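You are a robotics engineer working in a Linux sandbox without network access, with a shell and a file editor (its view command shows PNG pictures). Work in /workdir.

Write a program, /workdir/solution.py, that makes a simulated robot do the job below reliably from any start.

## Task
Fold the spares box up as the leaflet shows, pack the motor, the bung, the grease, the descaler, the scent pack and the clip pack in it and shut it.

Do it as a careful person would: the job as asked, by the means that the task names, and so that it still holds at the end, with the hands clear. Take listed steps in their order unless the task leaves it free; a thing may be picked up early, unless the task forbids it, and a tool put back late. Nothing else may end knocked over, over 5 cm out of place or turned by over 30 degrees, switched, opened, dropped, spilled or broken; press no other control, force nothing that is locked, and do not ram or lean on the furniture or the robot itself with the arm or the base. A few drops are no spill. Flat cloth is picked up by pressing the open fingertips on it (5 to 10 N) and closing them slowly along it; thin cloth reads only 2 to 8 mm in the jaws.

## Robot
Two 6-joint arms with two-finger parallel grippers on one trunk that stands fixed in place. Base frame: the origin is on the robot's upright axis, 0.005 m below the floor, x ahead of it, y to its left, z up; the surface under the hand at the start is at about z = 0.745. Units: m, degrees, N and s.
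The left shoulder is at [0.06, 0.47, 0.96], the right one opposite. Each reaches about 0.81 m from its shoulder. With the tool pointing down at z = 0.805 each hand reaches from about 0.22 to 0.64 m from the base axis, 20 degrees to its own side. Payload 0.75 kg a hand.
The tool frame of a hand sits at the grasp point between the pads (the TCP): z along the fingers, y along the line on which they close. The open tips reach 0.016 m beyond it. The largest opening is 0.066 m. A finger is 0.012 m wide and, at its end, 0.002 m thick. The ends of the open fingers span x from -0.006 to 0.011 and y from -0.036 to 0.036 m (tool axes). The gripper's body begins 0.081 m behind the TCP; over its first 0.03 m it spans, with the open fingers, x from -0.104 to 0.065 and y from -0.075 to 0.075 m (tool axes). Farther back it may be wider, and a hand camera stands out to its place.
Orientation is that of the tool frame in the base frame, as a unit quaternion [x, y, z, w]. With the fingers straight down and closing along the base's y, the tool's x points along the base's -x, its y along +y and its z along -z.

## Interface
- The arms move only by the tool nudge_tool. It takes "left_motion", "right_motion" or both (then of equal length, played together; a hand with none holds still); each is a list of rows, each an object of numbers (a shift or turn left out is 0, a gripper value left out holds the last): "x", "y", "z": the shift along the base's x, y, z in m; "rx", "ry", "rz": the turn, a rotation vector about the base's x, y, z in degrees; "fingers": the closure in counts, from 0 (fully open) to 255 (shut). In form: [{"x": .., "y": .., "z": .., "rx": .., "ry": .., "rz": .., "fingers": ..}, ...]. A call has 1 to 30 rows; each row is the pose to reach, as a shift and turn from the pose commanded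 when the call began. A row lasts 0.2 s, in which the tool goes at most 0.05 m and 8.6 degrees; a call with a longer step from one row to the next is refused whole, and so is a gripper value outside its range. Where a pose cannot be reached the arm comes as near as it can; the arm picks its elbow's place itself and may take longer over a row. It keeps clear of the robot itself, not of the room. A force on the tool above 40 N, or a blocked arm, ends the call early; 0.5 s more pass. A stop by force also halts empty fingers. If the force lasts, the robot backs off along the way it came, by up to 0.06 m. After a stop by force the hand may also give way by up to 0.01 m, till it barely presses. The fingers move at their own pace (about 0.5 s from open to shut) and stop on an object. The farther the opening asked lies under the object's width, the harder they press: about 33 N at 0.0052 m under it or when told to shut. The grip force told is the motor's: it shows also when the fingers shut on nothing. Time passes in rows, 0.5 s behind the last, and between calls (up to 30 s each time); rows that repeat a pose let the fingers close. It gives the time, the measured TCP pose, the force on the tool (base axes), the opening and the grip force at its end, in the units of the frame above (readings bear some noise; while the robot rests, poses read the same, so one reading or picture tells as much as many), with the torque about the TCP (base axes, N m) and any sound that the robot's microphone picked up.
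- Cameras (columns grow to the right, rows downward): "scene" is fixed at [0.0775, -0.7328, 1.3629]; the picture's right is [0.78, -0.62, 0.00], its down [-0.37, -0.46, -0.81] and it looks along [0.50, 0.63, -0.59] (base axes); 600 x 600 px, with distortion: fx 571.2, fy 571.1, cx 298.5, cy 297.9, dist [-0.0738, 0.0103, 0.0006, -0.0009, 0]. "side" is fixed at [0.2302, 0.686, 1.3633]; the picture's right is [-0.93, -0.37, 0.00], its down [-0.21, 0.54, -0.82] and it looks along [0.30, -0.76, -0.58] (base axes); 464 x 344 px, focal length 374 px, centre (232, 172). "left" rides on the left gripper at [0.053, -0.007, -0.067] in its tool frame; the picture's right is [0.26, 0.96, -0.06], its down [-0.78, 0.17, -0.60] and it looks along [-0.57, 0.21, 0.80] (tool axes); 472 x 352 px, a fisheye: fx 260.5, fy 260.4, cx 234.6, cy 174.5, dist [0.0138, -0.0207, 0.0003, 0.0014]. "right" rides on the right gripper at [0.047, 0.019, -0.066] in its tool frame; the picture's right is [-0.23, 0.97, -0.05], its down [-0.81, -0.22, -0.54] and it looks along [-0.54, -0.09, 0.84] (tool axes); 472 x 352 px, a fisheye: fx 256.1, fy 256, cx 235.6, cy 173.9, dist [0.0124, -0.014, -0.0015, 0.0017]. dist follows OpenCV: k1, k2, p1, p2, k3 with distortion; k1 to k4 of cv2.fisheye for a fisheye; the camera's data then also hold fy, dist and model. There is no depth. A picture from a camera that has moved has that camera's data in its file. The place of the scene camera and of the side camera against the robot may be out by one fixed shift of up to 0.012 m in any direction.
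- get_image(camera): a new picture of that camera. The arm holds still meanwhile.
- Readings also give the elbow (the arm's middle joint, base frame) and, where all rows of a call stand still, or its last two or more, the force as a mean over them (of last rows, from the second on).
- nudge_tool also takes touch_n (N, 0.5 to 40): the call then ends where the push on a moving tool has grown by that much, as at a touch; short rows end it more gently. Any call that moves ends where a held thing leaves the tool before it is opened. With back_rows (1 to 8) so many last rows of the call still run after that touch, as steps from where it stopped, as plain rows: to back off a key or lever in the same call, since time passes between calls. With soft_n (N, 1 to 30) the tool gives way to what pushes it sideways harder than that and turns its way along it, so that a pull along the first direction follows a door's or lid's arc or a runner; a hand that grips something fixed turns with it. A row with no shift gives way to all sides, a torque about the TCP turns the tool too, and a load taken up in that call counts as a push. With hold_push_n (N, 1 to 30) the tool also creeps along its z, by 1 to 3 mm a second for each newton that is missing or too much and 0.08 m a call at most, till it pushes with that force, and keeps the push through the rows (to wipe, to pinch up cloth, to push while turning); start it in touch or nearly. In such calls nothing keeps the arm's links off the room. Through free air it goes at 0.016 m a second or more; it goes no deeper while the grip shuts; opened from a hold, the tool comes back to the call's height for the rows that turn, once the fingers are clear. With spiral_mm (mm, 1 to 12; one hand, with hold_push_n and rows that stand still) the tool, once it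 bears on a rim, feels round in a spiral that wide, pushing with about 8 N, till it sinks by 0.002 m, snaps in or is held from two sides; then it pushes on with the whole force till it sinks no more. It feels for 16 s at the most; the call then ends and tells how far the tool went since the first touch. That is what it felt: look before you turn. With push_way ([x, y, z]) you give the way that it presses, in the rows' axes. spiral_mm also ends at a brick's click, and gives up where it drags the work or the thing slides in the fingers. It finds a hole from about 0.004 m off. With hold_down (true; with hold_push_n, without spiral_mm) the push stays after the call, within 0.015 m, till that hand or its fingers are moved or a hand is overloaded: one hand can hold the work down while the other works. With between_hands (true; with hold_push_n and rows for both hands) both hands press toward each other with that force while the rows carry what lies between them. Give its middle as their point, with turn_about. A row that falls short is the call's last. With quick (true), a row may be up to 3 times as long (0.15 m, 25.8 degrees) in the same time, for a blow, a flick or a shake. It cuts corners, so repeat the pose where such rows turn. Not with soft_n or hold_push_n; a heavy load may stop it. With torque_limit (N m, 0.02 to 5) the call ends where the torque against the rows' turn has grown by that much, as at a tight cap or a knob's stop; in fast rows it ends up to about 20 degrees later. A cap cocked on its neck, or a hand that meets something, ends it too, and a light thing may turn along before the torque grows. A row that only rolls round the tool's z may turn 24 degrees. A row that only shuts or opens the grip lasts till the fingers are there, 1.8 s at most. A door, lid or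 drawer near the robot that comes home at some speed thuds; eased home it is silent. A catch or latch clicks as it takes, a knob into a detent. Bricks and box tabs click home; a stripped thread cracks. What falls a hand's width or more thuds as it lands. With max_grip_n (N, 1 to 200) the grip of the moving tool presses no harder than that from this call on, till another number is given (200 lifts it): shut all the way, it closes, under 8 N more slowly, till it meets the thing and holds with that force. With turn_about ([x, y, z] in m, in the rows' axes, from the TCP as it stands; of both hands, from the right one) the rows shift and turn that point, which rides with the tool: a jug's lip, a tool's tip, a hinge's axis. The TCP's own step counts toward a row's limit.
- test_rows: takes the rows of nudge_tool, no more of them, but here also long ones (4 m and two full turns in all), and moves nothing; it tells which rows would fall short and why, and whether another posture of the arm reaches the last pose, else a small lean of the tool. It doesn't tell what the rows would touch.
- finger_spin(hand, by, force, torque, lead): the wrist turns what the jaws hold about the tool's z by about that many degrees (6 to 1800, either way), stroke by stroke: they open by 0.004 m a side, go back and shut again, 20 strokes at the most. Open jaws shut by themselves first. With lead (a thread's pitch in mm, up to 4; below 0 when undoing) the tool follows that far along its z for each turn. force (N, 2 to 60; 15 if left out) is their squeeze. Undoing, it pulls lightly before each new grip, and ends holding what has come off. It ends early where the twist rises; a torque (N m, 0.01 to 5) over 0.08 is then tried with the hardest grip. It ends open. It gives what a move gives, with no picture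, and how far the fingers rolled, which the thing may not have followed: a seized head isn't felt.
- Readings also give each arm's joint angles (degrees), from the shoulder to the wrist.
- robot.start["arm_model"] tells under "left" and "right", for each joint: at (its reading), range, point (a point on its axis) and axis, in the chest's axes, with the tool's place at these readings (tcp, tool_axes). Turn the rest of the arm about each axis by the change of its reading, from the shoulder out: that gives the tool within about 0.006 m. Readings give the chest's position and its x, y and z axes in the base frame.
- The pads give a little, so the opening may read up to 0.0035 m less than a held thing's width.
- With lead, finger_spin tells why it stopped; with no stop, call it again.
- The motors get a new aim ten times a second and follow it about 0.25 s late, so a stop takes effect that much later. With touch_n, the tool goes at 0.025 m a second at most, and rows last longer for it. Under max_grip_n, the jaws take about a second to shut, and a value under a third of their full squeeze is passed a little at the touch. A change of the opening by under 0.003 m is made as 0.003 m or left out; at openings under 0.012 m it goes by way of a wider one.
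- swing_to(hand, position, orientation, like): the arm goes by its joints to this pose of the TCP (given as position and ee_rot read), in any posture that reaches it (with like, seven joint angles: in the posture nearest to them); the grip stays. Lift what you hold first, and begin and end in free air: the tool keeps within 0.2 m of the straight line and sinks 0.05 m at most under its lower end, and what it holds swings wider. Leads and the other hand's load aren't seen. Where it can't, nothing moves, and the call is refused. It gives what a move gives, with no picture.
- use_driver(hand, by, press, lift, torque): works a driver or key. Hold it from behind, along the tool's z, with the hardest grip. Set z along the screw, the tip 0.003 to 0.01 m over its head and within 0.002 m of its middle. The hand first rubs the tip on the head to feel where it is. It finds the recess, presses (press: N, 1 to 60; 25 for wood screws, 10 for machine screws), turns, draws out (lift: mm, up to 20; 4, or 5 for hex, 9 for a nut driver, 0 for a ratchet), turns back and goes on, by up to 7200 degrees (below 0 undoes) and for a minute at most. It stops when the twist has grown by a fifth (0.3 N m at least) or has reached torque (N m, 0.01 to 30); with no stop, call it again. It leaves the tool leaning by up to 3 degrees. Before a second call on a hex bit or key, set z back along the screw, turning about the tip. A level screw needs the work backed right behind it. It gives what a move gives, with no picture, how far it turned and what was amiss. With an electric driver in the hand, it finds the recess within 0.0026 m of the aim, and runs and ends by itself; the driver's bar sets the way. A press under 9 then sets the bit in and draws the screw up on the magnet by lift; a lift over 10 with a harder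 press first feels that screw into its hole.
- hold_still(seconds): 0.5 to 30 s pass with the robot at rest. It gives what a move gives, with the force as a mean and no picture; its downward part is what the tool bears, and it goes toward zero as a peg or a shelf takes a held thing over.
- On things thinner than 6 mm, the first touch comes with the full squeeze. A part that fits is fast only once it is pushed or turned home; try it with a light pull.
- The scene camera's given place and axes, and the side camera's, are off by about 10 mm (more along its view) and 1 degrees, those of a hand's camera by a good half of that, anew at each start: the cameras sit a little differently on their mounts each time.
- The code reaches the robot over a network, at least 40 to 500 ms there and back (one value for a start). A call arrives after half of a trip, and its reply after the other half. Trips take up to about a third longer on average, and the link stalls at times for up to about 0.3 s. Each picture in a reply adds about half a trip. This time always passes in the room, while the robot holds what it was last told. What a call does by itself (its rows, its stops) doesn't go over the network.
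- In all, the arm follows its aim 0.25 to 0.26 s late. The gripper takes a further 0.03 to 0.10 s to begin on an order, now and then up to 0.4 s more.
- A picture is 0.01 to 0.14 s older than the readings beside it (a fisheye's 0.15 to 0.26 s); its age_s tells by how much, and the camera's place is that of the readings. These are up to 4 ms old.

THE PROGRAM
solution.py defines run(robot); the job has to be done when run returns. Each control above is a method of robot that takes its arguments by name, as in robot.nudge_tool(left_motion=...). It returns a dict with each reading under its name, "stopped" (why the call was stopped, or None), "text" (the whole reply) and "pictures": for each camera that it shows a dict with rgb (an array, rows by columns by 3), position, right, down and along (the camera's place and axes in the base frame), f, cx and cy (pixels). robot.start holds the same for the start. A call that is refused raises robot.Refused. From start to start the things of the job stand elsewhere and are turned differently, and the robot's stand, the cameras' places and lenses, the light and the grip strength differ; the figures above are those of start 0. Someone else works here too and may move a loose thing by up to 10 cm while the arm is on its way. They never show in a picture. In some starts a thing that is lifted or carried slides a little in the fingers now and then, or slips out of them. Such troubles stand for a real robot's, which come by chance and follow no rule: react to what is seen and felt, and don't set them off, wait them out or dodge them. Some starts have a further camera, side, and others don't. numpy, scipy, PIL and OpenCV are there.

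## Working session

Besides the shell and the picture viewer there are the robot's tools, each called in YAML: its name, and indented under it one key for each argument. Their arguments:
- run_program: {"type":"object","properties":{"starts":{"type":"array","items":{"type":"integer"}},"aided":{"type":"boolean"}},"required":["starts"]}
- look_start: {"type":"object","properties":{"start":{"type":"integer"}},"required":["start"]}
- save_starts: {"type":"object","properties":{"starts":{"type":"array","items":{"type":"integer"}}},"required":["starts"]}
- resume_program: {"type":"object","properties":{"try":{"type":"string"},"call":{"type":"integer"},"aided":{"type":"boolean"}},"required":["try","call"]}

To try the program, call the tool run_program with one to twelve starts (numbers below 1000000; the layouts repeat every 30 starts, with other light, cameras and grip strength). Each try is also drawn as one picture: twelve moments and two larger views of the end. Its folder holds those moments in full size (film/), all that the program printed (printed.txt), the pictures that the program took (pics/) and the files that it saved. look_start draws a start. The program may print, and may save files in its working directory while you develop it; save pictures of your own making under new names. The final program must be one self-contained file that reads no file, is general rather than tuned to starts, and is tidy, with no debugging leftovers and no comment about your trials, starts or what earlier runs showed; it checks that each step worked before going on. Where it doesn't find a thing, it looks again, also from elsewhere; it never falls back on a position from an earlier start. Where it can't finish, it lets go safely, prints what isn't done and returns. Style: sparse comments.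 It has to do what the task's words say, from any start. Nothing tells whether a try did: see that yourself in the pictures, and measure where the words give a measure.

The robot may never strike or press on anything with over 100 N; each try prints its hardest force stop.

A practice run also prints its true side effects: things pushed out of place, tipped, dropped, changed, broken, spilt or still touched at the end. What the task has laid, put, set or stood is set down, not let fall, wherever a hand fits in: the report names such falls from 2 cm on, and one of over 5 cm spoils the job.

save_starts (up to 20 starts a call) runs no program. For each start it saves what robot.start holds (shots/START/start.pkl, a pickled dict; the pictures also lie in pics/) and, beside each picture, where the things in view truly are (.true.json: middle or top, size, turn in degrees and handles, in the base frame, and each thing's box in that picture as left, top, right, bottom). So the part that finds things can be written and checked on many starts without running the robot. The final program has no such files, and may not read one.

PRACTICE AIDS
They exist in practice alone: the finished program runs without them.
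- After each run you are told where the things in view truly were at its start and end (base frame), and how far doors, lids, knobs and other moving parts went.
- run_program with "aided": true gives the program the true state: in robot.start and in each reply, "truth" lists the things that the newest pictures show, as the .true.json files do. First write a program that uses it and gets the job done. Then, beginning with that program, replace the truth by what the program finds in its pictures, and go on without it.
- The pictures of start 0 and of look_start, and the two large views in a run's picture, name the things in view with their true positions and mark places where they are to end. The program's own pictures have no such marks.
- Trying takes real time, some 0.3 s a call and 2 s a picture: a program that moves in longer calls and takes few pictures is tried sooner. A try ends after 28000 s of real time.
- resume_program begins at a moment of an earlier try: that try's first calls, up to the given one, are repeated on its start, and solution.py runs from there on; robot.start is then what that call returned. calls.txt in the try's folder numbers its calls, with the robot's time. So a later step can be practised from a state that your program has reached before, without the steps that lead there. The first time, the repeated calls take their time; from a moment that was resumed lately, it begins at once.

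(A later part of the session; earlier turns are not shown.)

```bash
cd /workdir && cat src/a_geom.py src/c_box.py
```

```text
import re
from collections import Counter

import cv2
import numpy as np
from scipy import ndimage
from scipy.optimize import least_squares, linear_sum_assignment
from scipy.spatial.transform import Rotation

MM = 0.001
EX, EY, EZ = np.eye(3)


def unit(v):
    v = np.asarray(v, float)
    return v / np.maximum(np.linalg.norm(v, axis=-1, keepdims=True), 1e-12)


def rot(axis, degrees):
    return cv2.Rodrigues(unit(axis) * np.radians(degrees))[0]


def rotvec(R):
    return Rotation.from_matrix(R).as_rotvec()


def turned(axis, radians):
    """Rotations about a coordinate axis (0, 1 or 2), for any array of angles."""
    i, j = (axis + 1) % 3, (axis + 2) % 3
    R = np.zeros(np.shape(radians) + (3, 3))
    R[..., axis, axis] = 1
    R[..., i, i] = R[..., j, j] = np.cos(radians)
    R[..., j, i] = np.sin(radians)
    R[..., i, j] = -R[..., j, i]
    return R


def frame(R=None, p=(0, 0, 0)):
    R = np.eye(3) if R is None else R
    T = np.zeros(np.broadcast_shapes(R.shape[:-2], np.shape(p)[:-1]) + (4, 4))
    T[..., :3, :3], T[..., :3, 3], T[..., 3, 3] = R, p, 1
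    return T


def twist(v):
    return frame(cv2.Rodrigues(np.asarray(v[3:6], float))[0], v[:3])


def inv(T):
    R = np.swapaxes(T[..., :3, :3], -1, -2)
    return frame(R, -(R @ T[..., :3, 3:])[..., 0])


def apply(T, points):
    points = np.asarray(points, float)
    shift = T[..., None, :3, 3] if T.ndim > 2 and points.ndim > 1 else T[..., :3, 3]
    return points @ np.swapaxes(T[..., :3, :3], -1, -2) + shift


def hinge(point, axis, degrees):
    R = rot(axis, degrees)
    return frame(R, point - R @ point)


def shift(way):
    return frame(None, way)


def flat(x, y, z, degrees):
    return frame(turned(2, np.radians(degrees)), np.stack(np.broadcast_arrays(x, y, z), -1))


def heading(T):
    return np.degrees(np.arctan2(T[..., 1, 0], T[..., 0, 0]))


class Picture:
    """An image with its lens model and the camera pose that came with it."""

    def __init__(self, data):
        self.rgb = np.ascontiguousarray(data["rgb"], np.uint8)
        self.h, self.w = self.rgb.shape[:2]
        self.f = np.array([data["f"], data.get("fy", data["f"])], float)
        self.c = np.array([data["cx"], data["cy"]], float)
        self.fisheye = data.get("model") == "fisheye"
        self.k = np.zeros(5)
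        if data.get("dist") is not None:
            self.k[:len(data["dist"])] = data["dist"]
        u, _, vt = np.linalg.svd(np.column_stack([data["right"], data["down"], data["along"]]))
        self.pose = frame(u @ vt, data["position"])

    def _distort(self, xy):
        k1, k2, p1, p2, k3 = self.k
        x, y = xy[..., 0], xy[..., 1]
        r2 = np.minimum(x * x + y * y, 2.0)
        g = 1 + r2 * (k1 + r2 * (k2 + r2 * k3))
        return np.stack([x * g + 2 * p1 * x * y + p2 * (r2 + 2 * x * x),
                         y * g + p1 * (r2 + 2 * y * y) + 2 * p2 * x * y], -1)

    def _bend(self, t):
        k, t2 = self.k, np.minimum(t * t, 2.0)
        return 1 + t2 * (k[0] + t2 * (k[1] + t2 * (k[2] + t2 * k[3])))

    def pixels(self, local):
        """Pixels of points given in the camera's own frame."""
        if self.fisheye:
            r = np.maximum(np.hypot(local[..., 0], local[..., 1]), 1e-9)
            t = np.arctan2(r, local[..., 2])
            xy = local[..., :2] * (t * self._bend(t) / r)[..., None]
        else:
            xy = self._distort(local[..., :2] / np.maximum(local[..., 2:], 1e-3))
        return xy * self.f + self.c

    def rays(self, uv):
        """Unit rays of pixels in the camera's own frame."""
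        xy = (np.asarray(uv, float) - self.c) / self.f
        if self.fisheye:
            r = np.maximum(np.hypot(xy[..., 0], xy[..., 1]), 1e-9)
            t = r
            for _ in range(6):
                t = r / self._bend(t)
            return np.concatenate([xy * (np.sin(t) / r)[..., None], np.cos(t)[..., None]], -1)
        g = xy
        for _ in range(8):
            g = g + xy - self._distort(g)
        return unit(np.concatenate([g, np.ones_like(g[..., :1])], -1))

    def project(self, points, pose=None):
        return self.pixels(apply(inv(self.pose if pose is None else pose), points))

    def inside(self, uv, margin=2):
        return ((uv[..., 0] >= margin) & (uv[..., 0] <= self.w - 1 - margin)
                & (uv[..., 1] >= margin) & (uv[..., 1] <= self.h - 1 - margin))


def sample(image, uv):
    uv = np.asarray(uv, np.float32)
    grid = uv if uv.ndim == 3 else uv.reshape(-1, 1, 2)
    out = cv2.remap(image, grid[..., 0], grid[..., 1], cv2.INTER_LINEAR, borderMode=cv2.BORDER_CONSTANT)
    return out.reshape(uv.shape[:-1] + image.shape[2:])


def blur(image, sigma):
    return cv2.GaussianBlur(np.asarray(image, np.float32), (0, 0), sigma)


def grown(mask, steps):
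    """The mask enlarged by so many pixels, or shrunk for a negative number."""
    kernel = cv2.getStructuringElement(cv2.MORPH_ELLIPSE, (2 * abs(steps) + 1,) * 2)
    return (cv2.dilate if steps > 0 else cv2.erode)(mask.astype(np.uint8), kernel) > 0


def patches(mask, least):
    """The connected parts of a mask that have at least so many pixels."""
    labels, _ = ndimage.label(mask)
    return (np.bincount(labels.ravel()) >= least)[labels] & mask


def hull_mask(shape, pixels):
    hull = cv2.convexHull(np.round(np.asarray(pixels) * 16).astype(np.int32))
    return cv2.fillConvexPoly(np.zeros(shape, np.uint8), hull, 1, shift=4) > 0


class Grid:
    """Square cells on a part of the table; columns run along x, rows along y."""

    def __init__(self, low, high, cell):
        self.low, self.cell = np.array(low, float), cell
        self.xy = np.stack(np.meshgrid(*(np.arange(a, b, cell) for a, b in zip(low, high))), -1)
        self.shape = self.xy.shape[:2]

    def points(self, z):
        return np.insert(self.xy, 2, z, 2)

    def pixels(self, points):
        return (np.asarray(points)[..., :2] - self.low) / self.cell

    def read(self, image, points):
        i = np.clip(np.round(self.pixels(points)).astype(int), 0, np.array(self.shape[::-1]) - 1)
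        return image[i[..., 1], i[..., 0]]
# Box frame: origin in the middle of the bottom panel, y toward the lid, z up; lengths in mm.
HALF_CARD = 1.6
MASS_CENTRE = np.array([0, 62, 0]) * MM


def _mirrored(half):
    return half + [(-x, y) for x, y in reversed(half)]


def _panels():
    """name: (parent, point on the crease, axis of folding, outline in the flat blank)."""
    panels = {
        "bottom": (None, (0, 0), EX, _mirrored([(91.6, -81.6), (91.6, 81.6)])),
        "front": ("bottom", (0, -81.6), -EX, _mirrored([(93.2, -132.6), (93.2, -81.6)])),
        "rim": ("front", (0, -132.6), -EX, _mirrored([(89.3, -139.2), (89.3, -132.6)])),
        "inner": ("rim", (0, -139.2), -EX,
                  _mirrored([(33, -188.3), (35, -191.4), (66, -191.4), (68, -188.3), (86.6, -188.3), (89.3, -139.2)])),
        "back": ("bottom", (0, 81.6), EX, _mirrored([(91.6, 81.6), (91.6, 132.6)])),
        "lid": ("back", (0, 132.6), EX, _mirrored([(87, 132.6), (87, 285.3)])),
        "flap": ("lid", (0, 285.3), EX, _mirrored([(82, 285.3), (70, 328.8)])),
    }
    for s in (-1, 1):
        def sided(points):
            return [(s * x, y) for x, y in points][::s]
        panels["side", s] = ("bottom", (s * 91.6, 0), -s * EY, sided([(91.6, -78), (143, -78), (143, 78), (91.6, 78)]))
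        panels["front ear", s] = (("side", s), (0, -78), -EX,
                                  sided([(95, -137.5), (131.2, -137.5), (141.2, -118), (141.2, -78), (95, -78)]))
        panels["back ear", s] = (("side", s), (0, 78), EX,
                                 sided([(95, 78), (141.2, 78), (141.2, 116.5), (131, 135.8), (95, 135.8)]))
        panels["wing", s] = ("lid", (s * 87, 0), -s * EY,
                             sided([(87, 137.4), (101.5, 142.7), (113.5, 155.3), (123, 170.8), (130, 187.3),
                                    (130, 262.3), (87, 279.7)]))
    return {name: (parent, np.append(pivot, 0) * MM, axis, np.array(outline, float) * MM)
            for name, (parent, pivot, axis, outline) in panels.items()}


PANELS = _panels()
SLABS = {name: (np.append(outline.min(0), -HALF_CARD * MM), np.append(outline.max(0), HALF_CARD * MM))
         for name, (_, _, _, outline) in PANELS.items()}
CREASES = {name: frame(np.column_stack([np.cross(EZ, axis), EZ, axis]), pivot)
           for name, (_, pivot, axis, _) in PANELS.items()}


def panel_frames(angles):
    frames = {None: np.eye(4)}
    for name, (parent, pivot, axis, _) in PANELS.items():
        frames[name] = frames[parent] @ hinge(pivot, axis, angles.get(name, 0))
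    return frames


def posed(box, angles):
    return box @ np.array(list(panel_frames(angles).values())[1:])


def within(outline, points):
    x, y = points[..., 0, None], points[..., 1, None]
    a, b = outline, np.roll(outline, -1, 0)
    crossing = (a[:, 1] > y) != (b[:, 1] > y)
    at = a[:, 0] + (y - a[:, 1]) * (b[:, 0] - a[:, 0]) / (b[:, 1] - a[:, 1] + 1e-12)
    return (crossing & (x < at)).sum(-1) % 2 == 1


def _cut_edges(step=5 * MM):
    """name: points along the panel's cut edges, with their outward normals."""
    edges = {}
    for name, (_, _, _, outline) in PANELS.items():
        points, normals = [], []
        for a, b in zip(outline, np.roll(outline, -1, 0)):
            count = int(np.linalg.norm(b - a) / step)
            normal = unit([b[1] - a[1], a[0] - b[0]])
            for i in range(count):
                p = a + (b - a) * (i + 0.5) / count
                if not any(within(other[3], p + normal * 0.3 * MM) for other in PANELS.values()):
                    points.append([*p, 0])
                    normals.append([*normal, 0])
        edges[name] = np.reshape(points, (-1, 3)), np.reshape(normals, (-1, 3))
    return edges


CUT_EDGES = _cut_edges()


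def _blank_outline():
    points = np.vstack([e[0] for e in CUT_EDGES.values()])
    normals = np.vstack([e[1] for e in CUT_EDGES.values()])
    free = ~np.any([within(p[3], points + normals * 6 * MM) for p in PANELS.values()], 0)
    return points[free] + EZ * HALF_CARD * MM, normals[free]


OUTLINE = _blank_outline()
```

```bash
cd /workdir && cat src/b_kin.py src/d_arms.py
```

```text
SHOULDER = np.array([0.06, 0.47, 0.96])
UPPER_ARM = np.array([0.05955, 0.0, 0.3])
FOREARM, WRIST = 0.3, 0.1997
JOINT_RANGE = np.radians([[-175, 175], [-104, 70], [2, 178], [-175, 175], [-105, 126], [-175, 175]])
EASY_POSTURE = np.radians([0, 0, 90, 0, 90, 0])
SIDE = {"left": 1, "right": -1}


def joints_of(reading, hand):
    """The six moving joints in radians, with the same senses for both arms."""
    q = np.radians(np.delete(np.array(reading[hand + "_joint angles"], float), 2))
    return q * [-SIDE[hand], 1, 1, -SIDE[hand], 1, -SIDE[hand]]


def chain(hand, q):
    """Tool pose, and a point and the axis of each joint."""
    q = np.moveaxis(q, -1, 0)
    R2 = turned(2, q[0]) @ turned(1, q[1])
    R3 = R2 @ turned(1, q[2])
    R5 = R3 @ turned(2, q[3]) @ turned(1, q[4])
    shoulder = SHOULDER * [1, SIDE[hand], 1] + 0 * R2[..., 0]
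    elbow = shoulder + R2 @ UPPER_ARM
    wrist = elbow + R3[..., 2] * FOREARM
    tool = frame(R5 @ turned(2, q[5]), wrist + R5[..., 2] * WRIST)
    points = np.stack([shoulder, shoulder, elbow, wrist, wrist, wrist], -2)
    axes = np.stack([EZ + 0 * wrist, R2[..., 1], R2[..., 1], R3[..., 2], R5[..., 1], R5[..., 2]], -2)
    return tool, points, axes


def solve_arm(hand, T, near=None):
    """Joint angles for tool poses, and the reach that is left in metres."""
    d = T[..., :3, 3] - T[..., :3, 2] * WRIST - SHOULDER * [1, SIDE[hand], 1]
    span, upper = np.linalg.norm(d, axis=-1), np.linalg.norm(UPPER_ARM)
    crook = np.arctan2(UPPER_ARM[0], UPPER_ARM[2])
    at_shoulder = np.arccos(np.clip((upper ** 2 + span ** 2 - FOREARM ** 2) / (2 * upper * span), -1, 1))
    at_elbow = np.arccos(np.clip((upper ** 2 + FOREARM ** 2 - span ** 2) / (2 * upper * FOREARM), -1, 1))
    q = [np.arctan2(d[..., 1], d[..., 0]), np.arctan2(np.hypot(d[..., 0], d[..., 1]), d[..., 2]) - at_shoulder - crook,
         np.pi - at_elbow + crook]
    W = turned(1, -q[1] - q[2]) @ turned(2, -q[0]) @ T[..., :3, :3]
    q = np.stack(q + [np.arctan2(W[..., 1, 2], W[..., 0, 2]), np.arccos(np.clip(W[..., 2, 2], -1, 1)),
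                      np.arctan2(W[..., 2, 1], -W[..., 2, 0])], -1)
    near, weights = (EASY_POSTURE, [0, 0, 0, 1, 0.5, 0]) if near is None else (near, np.ones(6))
    a, b = [o - 2 * np.pi * np.round((o - near) / (2 * np.pi))
            for o in (q, q * [1, 1, 1, 1, -1, 1] + [0, 0, 0, np.pi, 0, np.pi])]
    return np.where((abs(a - near) @ weights < abs(b - near) @ weights)[..., None], a, b), upper + FOREARM - span


def posture_margin(q, spare):
    """1 or more for an easy posture, below 0 for one that cannot be used."""
    limits = np.degrees(np.minimum(q - JOINT_RANGE[:, 0], JOINT_RANGE[:, 1] - q).min(-1))
    bend = np.abs(np.degrees(q[..., 4]))
    return np.minimum((spare - 0.004) / 0.025, np.min([(limits - 4) / 15, (bend - 9) / 15, (102 - bend) / 8], 0))


def aim(z, x):
    """Tool orientation with its fingers along z and its camera side toward x."""
    z = unit(z)
    y = unit(np.cross(z, x))
    return np.column_stack([np.cross(y, z), y, z])


def pointing(azimuth, tilt, roll):
    """Tool orientation: fingers tilted from straight down toward the azimuth, then rolled.

    At roll 0 the hand camera is underneath, on the side away from the azimuth."""
    return turned(2, np.radians(azimuth)) @ turned(1, np.radians(180 - tilt)) @ turned(2, np.radians(roll))


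def _orientations(step=10):
    ways = [(azimuth, tilt, roll) for tilt in range(0, 101, step) for roll in range(0, 360, 15)
            for azimuth in np.linspace(0, 360, 1 + round(360 / step * np.sin(np.radians(tilt))), endpoint=False)]
    return pointing(*np.transpose(ways))


ORIENTATIONS = _orientations()
class Trouble(Exception):
    """A step did not work."""


class FellShort(Trouble):
    """An arm could not take a pose."""


MAX_OPENING = 0.066
TIP = np.array([3, 0, 15]) * MM
NO_LOAD = np.zeros((0, 4))
STIFFNESS = np.array([45, 265, 227, 78, 37, 10.4])
SAG = np.radians([0, 0.168, 0.158, 0.8, 0.7, 0])
FRICTION = np.radians([0.22, 0.1, 0.3, 0.12, 0.06, 0.3])
LOAD_FRICTION = np.radians([0, 0.09, 0.035, 0, 0, 0])


def gravity_torque(hand, q):
    tool, points, axes = chain(hand, q)
    masses = np.array([0, 0.79, 0.32, 0.41, 0.115, 0.6])
    forearm = points[3] - points[2]
    centres = np.array([points[0], points[1] + 0.7 * (points[2] - points[1]), points[2] + 0.35 * forearm,
                        points[2] + 0.84 * forearm, points[3] + 0.047 * axes[5], apply(tool, [-0.015, 0, -0.09])])
    carried = np.cumsum(masses[::-1])[::-1]
    lever = np.cumsum((masses[:, None] * centres)[::-1], 0)[::-1] - carried[:, None] * points
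    return 9.81 * (axes[:, 1] * lever[:, 0] - axes[:, 0] * lever[:, 1])


def between(A, B, t):
    turn = cv2.Rodrigues(rotvec(B[:3, :3] @ A[:3, :3].T) * t)[0]
    return frame(turn @ A[:3, :3], A[:3, 3] + t * (B[:3, 3] - A[:3, 3]))


def apart(A, B):
    """Distance in metres and angle in degrees between two poses."""
    cosine = ((A[..., :3, :3] * B[..., :3, :3]).sum((-1, -2)) - 1) / 2
    return np.linalg.norm(B[..., :3, 3] - A[..., :3, 3], axis=-1), np.degrees(np.arccos(np.clip(cosine, -1, 1)))


class Arm:
    """One arm: its readings, what it was told, and where it truly is."""

    def __init__(self, hand, start):
        self.hand = hand
        self.shoulder = SHOULDER * [1, SIDE[hand], 1]
        self.errors = np.zeros(17)
        self.read(start)
        self.mount = inv(chain(hand, self.q)[0]) @ Picture(start["pictures"][hand]).pose
        self.sag, self.drag = np.ones(6), np.ones(6)
        self.lags = []
        self.load, self.holds = NO_LOAD, None
        self.asked = self.opening
        self.guess_told()

    def guess_told(self):
        """Work out the joints' aims from the motors' torque."""
        self.way, self.push, self.arrivals = np.zeros(6), np.zeros(3), 0
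        _, points, axes = chain(self.hand, self.q)
        self.told = self.q - self.lag(self.q, self.way) - np.cross(axes, points[3] - points) @ self.force / STIFFNESS

    def read(self, reading):
        q = joints_of(reading, self.hand)
        T = chain(self.hand, q)[0]
        T[:3, 3] = reading[self.hand + "_position"]
        self.q = np.r_[solve_arm(self.hand, T, q)[0][:3], q[3:]]
        self.opening = reading[self.hand + "_opening"]
        self.force = np.array(reading.get(self.hand + "_mean force", reading[self.hand + "_force"]))

    def base(self, errors):
        return frame(None, self.shoulder) @ twist(np.append(errors[:5], 0)) @ frame(None, -self.shoulder)

    def tool(self, q=None, errors=None):
        errors = self.errors if errors is None else errors
        return self.base(errors) @ chain(self.hand, (self.q if q is None else q) + errors[5:11])[0]

    def lens(self, errors=None):
        return self.mount @ twist((self.errors if errors is None else errors)[11:])

    def solve(self, T, near=None):
        offsets = self.errors[5:11]
        q, spare = solve_arm(self.hand, inv(self.base(self.errors)) @ T, None if near is None else near + offsets)
        return q - offsets, spare

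    def lag(self, q, way):
        """How far the joints stay off their aim when they move that way."""
        load = gravity_torque(self.hand, q)
        return self.sag * SAG * load - way * self.drag * (FRICTION + LOAD_FRICTION * np.abs(load))

    def learn_lag(self, moved):
        self.arrivals += 1
        self.told = self.told + (self.q - self.told - self.lag(self.q, self.way)) * moved / min(self.arrivals + 2, 8)
        load = gravity_torque(self.hand, self.q)
        terms = [SAG * load, -self.way * (FRICTION + LOAD_FRICTION * np.abs(load)), self.q - self.told]
        self.lags = self.lags[-40:] + [np.array(terms) * moved]
        for j, data in enumerate(np.degrees(self.lags).transpose(2, 0, 1)):
            data = np.vstack([data, [[0.4, 0, 0.4], [0, 0.2, 0.2]]])
            self.sag[j], self.drag[j] = np.clip(np.linalg.lstsq(data[:, :2], data[:, 2], rcond=None)[0], 0, 2.5)

    def route(self, poses, forces, openings, step, turn):
        """Joint angles, pushes and openings along straight lines through the poses."""
        route, loads, A = [self.q], [np.append(self.push, self.asked)], self.tool()
        for B, load in zip(poses, np.column_stack([forces, openings])):
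            distance, angle = apart(A, B)
            count = max(1, int(np.ceil(max(distance / step, angle / turn, np.linalg.norm(load - loads[-1]) / 4))))
            loads += list(np.linspace(loads[-1], load, count + 1)[1:])
            for i in range(count):
                route.append(self.solve(between(A, B, (i + 1) / count), route[-1])[0])
            A = B
        return route[1:], np.array(loads)[1:, :3], np.array(loads)[1:, 3]

    def give(self, q, force):
        """How far the aims have to lead the joints for the fingertips to push with that force."""
        tool, points, axes = chain(self.hand, q)
        return np.cross(axes, apply(tool, TIP) - points) @ force / STIFFNESS

    def yielding(self, force):
        """How far that force moves the free fingertips."""
        return apply(self.tool(self.q + self.give(self.q, force)), TIP) - apply(self.tool(), TIP)

    def bridged(self, aims, openings):
        """(aim, opening) rows, with further ones wherever a step is too long for a row."""
        rows = [(self.told, None)]
        for q, opening in zip(aims, np.broadcast_to(openings, len(aims))):
            distance, angle = apart(chain(self.hand, rows[-1][0])[0], chain(self.hand, q)[0])
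            rows += [(a, opening) for a in np.linspace(rows[-1][0], q, int(max(distance / 0.04, angle / 7.5)) + 2)[1:]]
        return rows[1:]

    def rows(self, plan):
        origin, rows = chain(self.hand, self.told)[0], []
        for self.told, opening in plan:
            T = chain(self.hand, self.told)[0]
            values = np.r_[T[:3, 3] - origin[:3, 3], np.degrees(rotvec(T[:3, :3] @ origin[:3, :3].T))]
            rows.append(dict(zip(("x", "y", "z", "rx", "ry", "rz"), values.tolist())))
            if opening is not None:
                self.asked, rows[-1]["fingers"] = float(opening), closure(opening)
        return rows

    def aims(self, route):
        """What the joints have to be told in order to follow the route."""
        aims, at = [], self.q.copy()
        for q in route:
            moving = np.abs(q - at) > np.radians(0.03)
            self.way = np.where(moving, np.sign(q - at), self.way)
            at = np.where(moving, q, at)
            aims.append(q - self.lag(q, self.way))
        return aims


def closure(opening):
    return float(np.clip(255 * (1 - opening / MAX_OPENING), 0, 255))


class Rig:
    """Both arms and the cameras."""

    def __init__(self, robot):
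        self.robot = robot
        self.arms = {hand: Arm(hand, robot.start) for hand in SIDE}
        self.reply = robot.start
        self.clicks = 0

    def other(self, arm):
        return self.arms["left" if arm.hand == "right" else "right"]

    def _note(self, reply):
        self.reply = reply
        self.clicks += str(reply.get("heard")).count("click")
        for arm in self.arms.values():
            arm.read(reply)

    def send(self, aims, openings=None, **options):
        """Play joint aims, {arm: [q, ...]}, and openings, {arm: m or [m, ...]}, as rows."""
        plans = {arm: arm.bridged(qs, (openings or {}).get(arm)) for arm, qs in aims.items()}
        stops = 0
        while plans:
            count = min(30, max(map(len, plans.values())))
            motions = {arm.hand + "_motion": arm.rows((plan + plan[-1:] * count)[:count]) for arm, plan in plans.items()}
            self._note(self.robot.nudge_tool(**motions, **options))
            why = self.reply["stopped"]
            if not why and "short" in self.reply["text"]:
                for arm in plans:
                    arm.guess_told()
                raise FellShort("a move fell short")
            if not why:
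                plans = {arm: plan[count:] for arm, plan in plans.items() if plan[count:]}
                continue
            row, stops = re.search(r"row (\d+)", why), stops + 1
            done = int(row[1]) - 1 if row else count
            pending = [(arm, arm.push, plans.get(arm, [])[done:] or [(arm.told, None)]) for arm in self.arms.values()]
            for arm in self.arms.values():
                arm.guess_told()
            if stops > 5 or "left the tool" not in why or any(len(arm.load) for arm in plans):
                raise Trouble(why)
            for arm, push, plan in pending:
                arm.push, plans[arm] = push, arm.bridged(*zip(*plan))

    def follow(self, arm, poses, forces=np.zeros(3), step=0.01, turn=6, opening=None, rest=1):
        """Go through the poses in straight lines while the fingertips push with the forces."""
        openings = np.broadcast_to(arm.asked if opening is None else opening, len(poses))
        route, pushes, openings = arm.route(poses, np.broadcast_to(forces, (len(poses), 3)), openings, step, turn)
        aims = [a + arm.give(q, push) for a, q, push in zip(arm.aims(route), route, pushes)]
        self.send({arm: aims + aims[-1:] * rest}, opening is not None and {arm: np.pad(openings, (0, rest), "edge")})
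        arm.push = pushes[-1]

    def together(self, moves, count):
        """Move both hands at once: {arm: (poses, force)}, with count rows from each pose to the next."""
        aims = {}
        for arm, (poses, force) in moves.items():
            route = [arm.solve(between(A, B, (i + 1) / count), arm.q)[0] for A, B in zip(poses, poses[1:]) for i in range(count)]
            aims[arm] = [a + arm.give(q, force) for a, q in zip(arm.aims(route), route)]
            arm.push = force
        self.send(aims)

    def reach(self, arm, T, way, most, within=1.2 * MM, tip=TIP, tries=4):
        """Adjust the push along a way until the fingertips are at their place; gives what they stay short by."""
        for _ in range(tries + 1):
            short = (apply(T, tip) - apply(arm.tool(), tip)) @ way
            more = np.clip(np.clip(short / (arm.yielding(way) @ way), -4, 4), -2 - arm.push @ way, most - arm.push @ way)
            if abs(short) < within or abs(more) < 0.1 or _ == tries:
                return short
            goal = arm.told + arm.give(arm.q, more * way)
            self.send({arm: [(arm.told + goal) / 2, goal, goal]})
            arm.push = arm.push + more * way

    def lean(self, arm, force, firm=1.0):
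        """Push on what the fingertips rest against; firm is the share of the joints' friction that is added."""
        lead = arm.give(arm.q, force)
        arm.way = firm * np.clip(lead / np.radians(0.2), -1, 1)
        goal = arm.q - arm.lag(arm.q, arm.way) + lead
        self.send({arm: arm.told + np.outer([0.35, 0.7, 1, 1], goal - arm.told)})
        arm.push = force

    def wait(self, seconds):
        self._note(self.robot.hold_still(seconds=seconds))

    def settle(self, arm, T, within=0.7 * MM, tries=3):
        """Correct a pose in free air."""
        goal = arm.solve(T, arm.q)[0]
        for _ in range(tries):
            if apart(arm.tool(), T)[0] < within:
                break
            miss = goal - arm.q
            way = np.where(np.abs(miss) > np.radians(0.05), np.sign(miss), arm.way)
            told = np.where(way == arm.way, arm.told + miss, goal - arm.lag(goal, 0.9 * way))
            arm.way = way
            self.send({arm: [told] * 2})

    def fingers(self, arm, opening, **options):
        self.send({arm: [arm.told] * 2}, {arm: [opening]}, **options)

    def look(self, arm):
        picture = Picture(self.robot.get_image(camera=arm.hand)["pictures"][arm.hand])
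        picture.q = solve_arm(arm.hand, picture.pose @ inv(arm.mount), arm.q)[0]
        picture.arm, picture.other = arm, (self.other(arm).q, self.other(arm).opening)
        picture.pose = arm.tool(picture.q) @ arm.lens()
        return picture
```

```bash
cd /workdir && cat src/e_blank.py src/f_plan.py
```

```text
NOMINAL_TABLE = 0.743
ERROR_SPREAD = np.r_[[5 * MM, 5 * MM, 1.5 * MM], np.radians([0.5, 0.5, 1.5, 0.8, 0.8, 3, 3, 3]),
                     [4 * MM] * 3, np.radians([0.3] * 3)]


def redness(rgb):
    return np.log((rgb[..., 0] + 8) / (rgb[..., 1] + 8))


def dark_parts(rgb):
    """The robot's own black parts, a little enlarged."""
    kernel = np.ones((7, 7), np.uint8)
    return cv2.dilate(cv2.morphologyEx((rgb.max(2) < 45).astype(np.uint8), cv2.MORPH_OPEN, kernel), kernel)


def card_threshold(rgb):
    """The redness that parts the card from the table."""
    values = np.clip(redness(rgb)[rgb.max(2) > 50] * 160 + 128, 0, 255).astype(np.uint8)
    level = cv2.threshold(values.reshape(1, -1), 0, 255, cv2.THRESH_OTSU)[0]
    return float(np.clip((level - 128) / 160, -0.15, 0.2))


def spot_blank(picture, level=NOMINAL_TABLE, cell=5 * MM):
    """Rough pose of the flat blank in one picture, and a score for it."""
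    rgb = blur(picture.rgb, 0.8)
    limit = card_threshold(rgb)
    xs, ys = np.arange(-0.1, 1.0, cell), np.arange(-0.7, 0.7, cell)
    grid = np.stack([*np.meshgrid(xs, ys), np.full((len(ys), len(xs)), level)], -1)
    card = (redness(rgb) > limit) & (rgb[..., 0] > 1.08 * rgb[..., 2])
    vote = (np.where(card, 1, np.where(redness(rgb) < limit, -1, -0.5)) * (dark_parts(rgb) == 0)).astype(np.float32)
    top = sample(vote, picture.project(grid)) * (apply(inv(picture.pose), grid)[..., 2] > 0.05)
    half = int(0.37 / cell)
    shape = np.zeros((2 * half + 1,) * 2, np.uint8)
    for panel in PANELS.values():
        cv2.fillPoly(shape, [np.round(panel[3] / cell + half).astype(np.int32)], 1)
    band = np.ones((9, 9), np.uint8)
    template = (2.0 * shape - cv2.dilate(shape, band) - 0.7 * cv2.erode(shape, band)).astype(np.float32)
    best = (-1, None)
    for yaw in range(-180, 180, 4):
        rotated = cv2.warpAffine(template, cv2.getRotationMatrix2D((half, half), -yaw, 1), template.shape)
        _, score, _, (i, j) = cv2.minMaxLoc(cv2.matchTemplate(top.astype(np.float32), rotated, cv2.TM_CCORR))
        if score > best[0]:
            best = score, frame(rot(EZ, yaw), [xs[i + half], ys[j + half], level])
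    return best[1], best[0] / np.abs(template).sum()


def image_normals(picture, points, normals, tangents, pose):
    uv = picture.project(points, pose)
    along = unit(picture.project(points + tangents * MM, pose) - uv)
    across = np.column_stack([along[:, 1], -along[:, 0]])
    return uv, across * np.sign(((picture.project(points + normals * MM, pose) - uv) * across).sum(1))[:, None]


def peaks(scores, allowed, offsets):
    """Per row the strongest allowed peak: its place and its height."""
    rows = np.arange(len(scores))
    crest = np.zeros_like(allowed)
    crest[:, 1:-1] = (scores[:, 1:-1] >= scores[:, :-2]) & (scores[:, 1:-1] > scores[:, 2:])
    rated = np.where(allowed & crest, scores, 0)
    k = np.clip(rated.argmax(1), 1, scores.shape[1] - 2)
    a, b, c = scores[rows, k - 1], scores[rows, k], scores[rows, k + 1]
    part = np.clip(0.5 * (a - c) / np.minimum(a - 2 * b + c, -1e-6), -1, 1)
    return offsets[k] + part * (offsets[1] - offsets[0]), rated[rows, k]


def fit_blank(picture, view, reach=30):
    """Camera pose in the frame of the flat blank and its weight matrix, or None."""
    points, normals = OUTLINE
    rgb = blur(picture.rgb, 0.8)
    red, limit = redness(rgb), card_threshold(rgb)
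    strength, dark = rgb @ np.float32([1, -0.7, 0]), dark_parts(rgb).astype(np.float32)
    for span in [r for r in (45, 30, 20, 12, 7, 4, 3) if r <= reach]:
        uv, across = image_normals(picture, points, normals, np.cross(normals, EZ), view)
        offsets = np.arange(-span - 3, span + 3.01, 0.5)
        lines = uv[:, None] + across[:, None] * offsets[:, None]
        profile, colour = sample(strength, lines), sample(red, lines)
        allowed = ((colour[:, :-12] > limit) & (colour[:, 12:] < colour[:, :-12] - 0.1)
                   & (sample(dark, lines)[:, 6:-6] < 0.5) & picture.inside(lines[:, 6:-6], 5))
        moved, height = peaks(profile[:, 4:-8] - profile[:, 8:-4], allowed, offsets[6:-6])
        found = height > 6
        if found.sum() < 40:
            return None
        seen = (uv + across * moved[:, None])[found]
        fit = least_squares(lambda x: ((picture.project(points[found], view @ twist(x)) - seen) * across[found]).sum(1),
                            np.zeros(6), loss="cauchy", f_scale=max(0.5, span / 6), x_scale=[MM] * 3 + [0.004] * 3,
                            max_nfev=15)
        view = view @ twist(fit.x)
    close = np.abs(fit.fun) < 1
    expected = (picture.inside(uv, 5) & (sample(dark, uv) < 0.5)).sum()
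    if close.sum() < max(60, 0.55 * expected):
        return None
    spread = 0.7 ** 2 * np.linalg.inv(fit.jac[close].T @ fit.jac[close]) + np.diag([0.25 * MM] * 3 + [0.001] * 3) ** 2
    return view, np.linalg.cholesky(np.linalg.inv(spread)).T


def calibrate(arms, box, sightings):
    """Fit the arms' errors and the blank's pose to (picture, view, weight) sightings."""
    size = len(ERROR_SPREAD)

    def placed(x):
        return box @ frame(rot(EZ, x[-1]), x[-4:-1] * 0.01)

    def misses(x):
        errors = {arm: x[i * size:(i + 1) * size] * ERROR_SPREAD for i, arm in enumerate(arms)}
        lenses = {arm: arm.lens(errors[arm]) for arm in arms}
        bases = {arm: inv(placed(x)) @ arm.base(errors[arm]) for arm in arms}
        rows = []
        for picture, view, weight in sightings:
            arm = picture.arm
            D = inv(view) @ bases[arm] @ chain(arm.hand, picture.q + errors[arm][5:11])[0] @ lenses[arm]
            rows.append(weight @ np.r_[D[:3, 3], (D[[2, 0, 1], [1, 2, 0]] - D[[1, 2, 0], [2, 0, 1]]) / 2])
        return np.array(rows)

    x = np.concatenate([arm.errors / ERROR_SPREAD for arm in arms] + [np.zeros(4)])
    trust = np.ones((len(sightings), 1))
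    for turn in range(5):
        now = misses(x)
        if turn > 1:
            trust = 1 / np.sqrt(1 + (now ** 2).mean(1, keepdims=True) / 6)
        slopes = np.array([((misses(x + 1e-4 * e) - now) * trust).ravel() / 1e-4 for e in np.eye(len(x))]).T
        x = x - np.linalg.lstsq(np.vstack([slopes, np.eye(len(x))[:-4]]), np.r_[(now * trust).ravel(), x[:-4]],
                                rcond=None)[0]
    for i, arm in enumerate(arms):
        arm.errors = x[i * size:(i + 1) * size] * ERROR_SPREAD
    return placed(x), np.sqrt((misses(x) ** 2).mean(1))
FINGER_BALLS = np.array([
    (0, 1, 14, 1), (6, 1, 14, 1), (-1, 3, 7, 2.5), (7, 3, 7, 2.5), (-3, 4, -1, 3.5), (8, 4, -1, 3.5),
    (-6, 6, -10, 5), (9, 6, -10, 5), (-10, 9, -21, 6.5), (12, 9, -21, 6.5), (-14, 11, -33, 8), (15, 11, -33, 8),
    (-20, 14, -47, 9), (21, 14, -47, 9), (-10, 16, -63, 13), (10, 16, -63, 13)]) * MM
BODY_BALLS = np.array(
    [(x, y, -85, 16) for x in (-9, 9) for y in (-62, -37, -12, 12, 37, 62)]
    + [(52, -12, -78, 13), (52, 12, -78, 13), (32, 0, -82, 14), (-92, -10, -112, 20), (-92, 10, -112, 20),
       (-60, 0, -121, 18), (-15, 0, -115, 30), (0, 0, -155, 32), (0, 0, -200, 42)]) * MM
FOREARM_BALLS = np.linspace(0, 0.85, 6)
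COMFORT = np.r_[np.tile(5 * MM - 0.08 * FINGER_BALLS[:, 2], 2), [12 * MM] * (len(BODY_BALLS) + len(FOREARM_BALLS))]
STAND_FRONT, STAND_TOP = 0.183, 0.86


def hand_balls(opening):
    finger = FINGER_BALLS + [0, opening / 2, 0, 0]
    return np.vstack([finger, finger * [1, -1, 1, 1], BODY_BALLS])


def finger_edges(finger, opening):
    """Tip corners and edge directions of the finger on the +y or -y side, or of both as one (0)."""
    flanks = [(finger, 0, 0.087), (finger, 2 * MM, 0.4)] if finger else [(-1, 2 * MM, 0.4), (1, 2 * MM, 0.4)]
    corners = [(TIP[0] + x * 5 * MM, s * (opening / 2 + y), 16 * MM) for x in (-1, 1) for s, y, _ in flanks]
    return np.array(corners), np.array([(0.35 * x, s * slope, -1) for x in (-1, 1) for s, _, slope in flanks])


def arm_balls(arm, route, opening):
    """Centres (..., balls, 3) and radii of spheres that cover the hand and the forearm."""
    balls = hand_balls(opening)
    tool, points, _ = chain(arm.hand, np.asarray(route) + arm.errors[5:11])
    forearm = points[..., 2:3, :] + FOREARM_BALLS[:, None] * (points[..., 3:4, :] - points[..., 2:3, :])
    centres = np.concatenate([apply(tool, balls[:, :3]), forearm, apply(tool, arm.load[:, :3])], -2)
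    return apply(arm.base(arm.errors), centres), np.r_[balls[:, 3], [0.04] * len(FOREARM_BALLS), arm.load[:, 3]]


def block_distance(points, low, high, rounded=False):
    d = np.maximum(low - points, points - high)
    if rounded:
        d[..., 0], d[..., 1] = np.hypot(points[..., 0], points[..., 1]) - high[0], -1
    outside = np.maximum(d, 0)
    return (np.sqrt(np.einsum("...i,...i", outside, outside))
            + np.minimum(np.maximum(np.maximum(d[..., 0], d[..., 1]), d[..., 2]), 0))


class Thing:
    """A block or a disc that stands on the origin of its pose."""

    packed = staged = False

    def __init__(self, name, pose, size, rounded):
        self.name, self.pose, self.size, self.rounded = name, pose, np.array(size), rounded

    def block(self):
        return self.pose, self.size * [-0.5, -0.5, 0], self.size * [0.5, 0.5, 1], self.rounded

    def balls(self):
        radius = self.size.min() / 2
        return np.array([(*(self.size / 2 - radius) * [x, y, 0] + EZ * radius, radius)
                         for x in (-1, 0, 1) for y in (-1, 1)])


class Scene:
    """What is known of the table and the things on it."""

    def __init__(self):
        self.box = None
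        self.angles = dict.fromkeys(PANELS, 0.0)
        self.table = NOMINAL_TABLE
        self.blocks = {"leaflet": (frame(rot(EY, 15), [0.58, 0, NOMINAL_TABLE]), [0, -0.5, 0], [0.3, 0.5, 0.32])}
        self.things = []
        self.inland = None

    def crease(self, name, angles=None):
        """Frame of a panel's crease: x out along the unfolded panel, y its inner normal, z the axis."""
        parent = panel_frames({**self.angles, **(angles or {})})[PANELS[name][0]]
        return self.box @ parent @ CREASES[name]

    def gaps(self, centres, radii, angles=None, touched=(), finger=0, ignored=(), only=None):
        """Distance of each sphere from the nearest obstacle; the finger may meet what is touched."""
        blocks = {"table": (np.eye(4), [-9, -9, 0], [9, 9, self.table]),
                  "stand": (np.eye(4), [-1, -1, 0], [STAND_FRONT, 1, STAND_TOP]), **self.blocks}
        if self.box is not None:
            frames = panel_frames({**self.angles, **(angles or {})})
            blocks.update({name: (self.box @ frames[name], *SLABS[name]) for name in PANELS})
        exempt = np.zeros(len(radii))
        exempt[len(FINGER_BALLS) * (finger < 0):len(FINGER_BALLS) * (2 - (finger > 0))] = 1
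        nearest = np.ones(centres.shape[:-1])
        blocks.update({thing: thing.block() for thing in self.things})
        for name in set(blocks if only is None else only) - set(ignored):
            pose, *shape = blocks[name]
            distance = block_distance(apply(inv(pose), centres.reshape(-1, 3)), *shape).reshape(nearest.shape)
            nearest = np.minimum(nearest, distance + exempt * (name in touched))
        return nearest - radii


def ball_gaps(centres, radii, others, other_radii):
    other_radii = np.broadcast_to(other_radii, others.shape[:-1]).ravel()
    others = others.reshape(-1, 3)
    squares = (centres ** 2).sum(-1)[..., None] + (others ** 2).sum(-1) - 2 * centres @ others.T
    return (np.sqrt(np.maximum(squares, 0)) - other_radii).min(-1) - radii


def joint_line(arm, a, b, step=0.02, turn=5.5):
    if a[4] * b[4] < 0:
        # The wrist goes through its straight posture with the other joints at rest.
        across = np.tile(a + (b - a) * a[4] / (a[4] - b[4]), (4, 1))
        across[:, 4] = np.radians(np.linspace(-10, 10, 4)) * np.sign(b[4])
        return [*joint_line(arm, a, across[0]), *across[1:], *joint_line(arm, across[-1], b)]
    move = np.abs(b - a)
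    count = int(np.ceil(max(np.degrees(move).max() / turn, apart(arm.tool(a), arm.tool(b))[0] / step, 1)))
    while True:
        line = np.linspace(a, b, count + 1)
        poses = chain(arm.hand, line)[0]
        excess = (np.transpose(apart(poses[:-1], poses[1:])) / [1.4 * step, 1.15 * turn]).max()
        if excess <= 1:
            return line[1:]
        count = int(np.ceil(count * excess))


class Mover(Rig):
    """Moves through free air that keep clear of the scene and of the other arm."""

    def __init__(self, robot):
        super().__init__(robot)
        self.scene = Scene()
        self.random = np.random.default_rng(0)

    def clearance(self, arm, route, opening):
        balls, other = arm_balls(arm, route, opening), self.other(arm)
        return np.minimum(self.scene.gaps(*balls),
                          ball_gaps(*balls, *arm_balls(other, other.q, other.opening)) - 8 * MM).min(-1)

    def reachable(self, arm, point):
        """The orientations with which the fingertips can be brought to a point."""
        return ORIENTATIONS[posture_margin(*arm.solve(frame(ORIENTATIONS, point - ORIENTATIONS @ TIP))) > -0.4]

    def choose(self, arm, paths, merit, opening, states=None, touched=(), finger=0, avoid=None, floor=-np.inf):
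        """Index and score of the best of many paths (paths, steps, 4, 4); states are the folds at each step."""
        def bonus(margin):
            return np.where(margin > 0, -2 * (1 - np.minimum(margin, 1)) ** 2, -np.inf)

        q, spare = arm.solve(paths, arm.solve(paths[:, paths.shape[1] // 2])[0][:, None])
        scores = merit + bonus(posture_margin(q, spare).min(1)) - 0.1 * (q[..., 3] ** 2).max(1)
        order = np.argsort(-scores)
        best = None, floor
        for first in range(0, min(len(order), 4000), 100):
            batch = order[first:first + 100]
            batch = batch[scores[batch] > best[1]]
            room = np.ones(len(batch))
            for k in range(paths.shape[1]):
                if len(batch):
                    balls = arm_balls(arm, q[batch, k], np.broadcast_to(opening, paths.shape[1])[k])
                    gaps = self.scene.gaps(*balls, states and states[k], touched, finger)
                    if avoid:
                        gaps = np.minimum(gaps, (ball_gaps(*balls, *avoid) - 12 * MM) * COMFORT / (25 * MM))
                    room = np.minimum(room, (gaps / COMFORT).min(1))
                    batch, room = (v[scores[batch] + bonus(room) > best[1]] for v in (batch, room))
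            if len(batch):
                rated = scores[batch] + bonus(room)
                best = batch[rated.argmax()], rated.max()
        return best

    def _detours(self, arm, goal):
        def moved(q, up, back):
            T = arm.tool(q)
            wrist = T[:3, 3] - T[:3, 2] * WRIST - arm.shoulder
            shifted = wrist + EZ * up - unit(wrist * [1, 1, 0]) * back
            shifted *= min(1, 0.595 / np.linalg.norm(shifted))
            raised = arm.solve(frame(T[:3, :3], T[:3, 3] + shifted - wrist), q)[0]
            return raised if posture_margin(raised, 1) > 0 else np.r_[raised[:3], q[3:]]

        yield []
        for up, back in ((0.03, 0), (0.07, 0), (0.07, 0.06), (0.12, 0.03), (0.12, 0.12), (0.2, 0.06), (0.2, 0.18)):
            yield [moved(goal, up, back)]
            yield [moved(arm.q, up, back)]
            yield [moved(arm.q, up, back), moved(goal, up, back)]
        for _ in range(150):
            ends = [moved(q, *self.random.uniform(0, [0.2, 0.15])) for q in (arm.q, goal)]
            for q in ends:
                q[0] += self.random.normal(0, 0.12)
            middle = moved(sum(ends) / 2, *self.random.uniform(0, [0.1, 0.15]))
            yield [ends[0], middle, ends[1]]

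    def plan(self, arm, goal, opening, margin):
        ends = self.clearance(arm, [arm.q, goal], opening)
        places = [arm.tool(q)[:3, 3] for q in (arm.q, goal)]
        best = (-1, None)
        for vias in self._detours(arm, goal):
            if any(posture_margin(q, 1) < -0.3 for q in vias):
                continue
            stops = [arm.q] + vias + [goal]
            route = [q for a, b in zip(stops, stops[1:]) for q in joint_line(arm, a, b)]
            path = arm.tool(np.array(route))[:, :3, 3]
            needed = np.min([np.full(len(route), margin)] + [gap - 3 * MM + 0.2 * np.linalg.norm(path - p, axis=1)
                                                             for gap, p in zip(ends, places)], 0)
            slack = (self.clearance(arm, route, opening) - needed).min()
            if slack > best[0]:
                best = slack, route
            if slack >= 0:
                break
        if best[0] < -0.01:
            raise Trouble("no clear way for the %s arm" % arm.hand)
        return best[1]

    def travel(self, arm, T, opening=None, exact=False, near=None):
        goal, spare = arm.solve(T, near)
        if posture_margin(goal, spare) < -0.3:
            raise Trouble("a place is out of the %s arm's reach" % arm.hand)
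        opening = arm.asked if opening is None else opening
        for margin in (0.018, 0.04, 0.03):
            route = [arm.q] + self.plan(arm, goal, max(opening, arm.opening), margin)
            try:
                self.send({arm: arm.aims(route[1:] + route[-1:] * 2)}, None if opening == arm.asked else {arm: [opening]})
            except FellShort:
                continue
            if apart(arm.tool(), T)[0] < (0.01 if len(arm.lags) > 4 else 0.03):
                break
            arm.guess_told()
        else:
            raise Trouble("the %s arm did not get to its place" % arm.hand)
        if not len(arm.load):
            arm.learn_lag((route[-1] - route[max(0, len(route) - 4)]) * arm.way > np.radians(0.7))
        if exact:
            self.settle(arm, T)

    def park(self, arm):
        """Out of the other hand's way, with the camera toward the middle."""
        T = frame(pointing(-81 * SIDE[arm.hand], 25, 0), [0.35, SIDE[arm.hand] * 0.35, 0.99])
        if apart(arm.tool(), T)[0] > 0.02 or arm.asked < MAX_OPENING - MM:
            self.travel(arm, T, MAX_OPENING)
```

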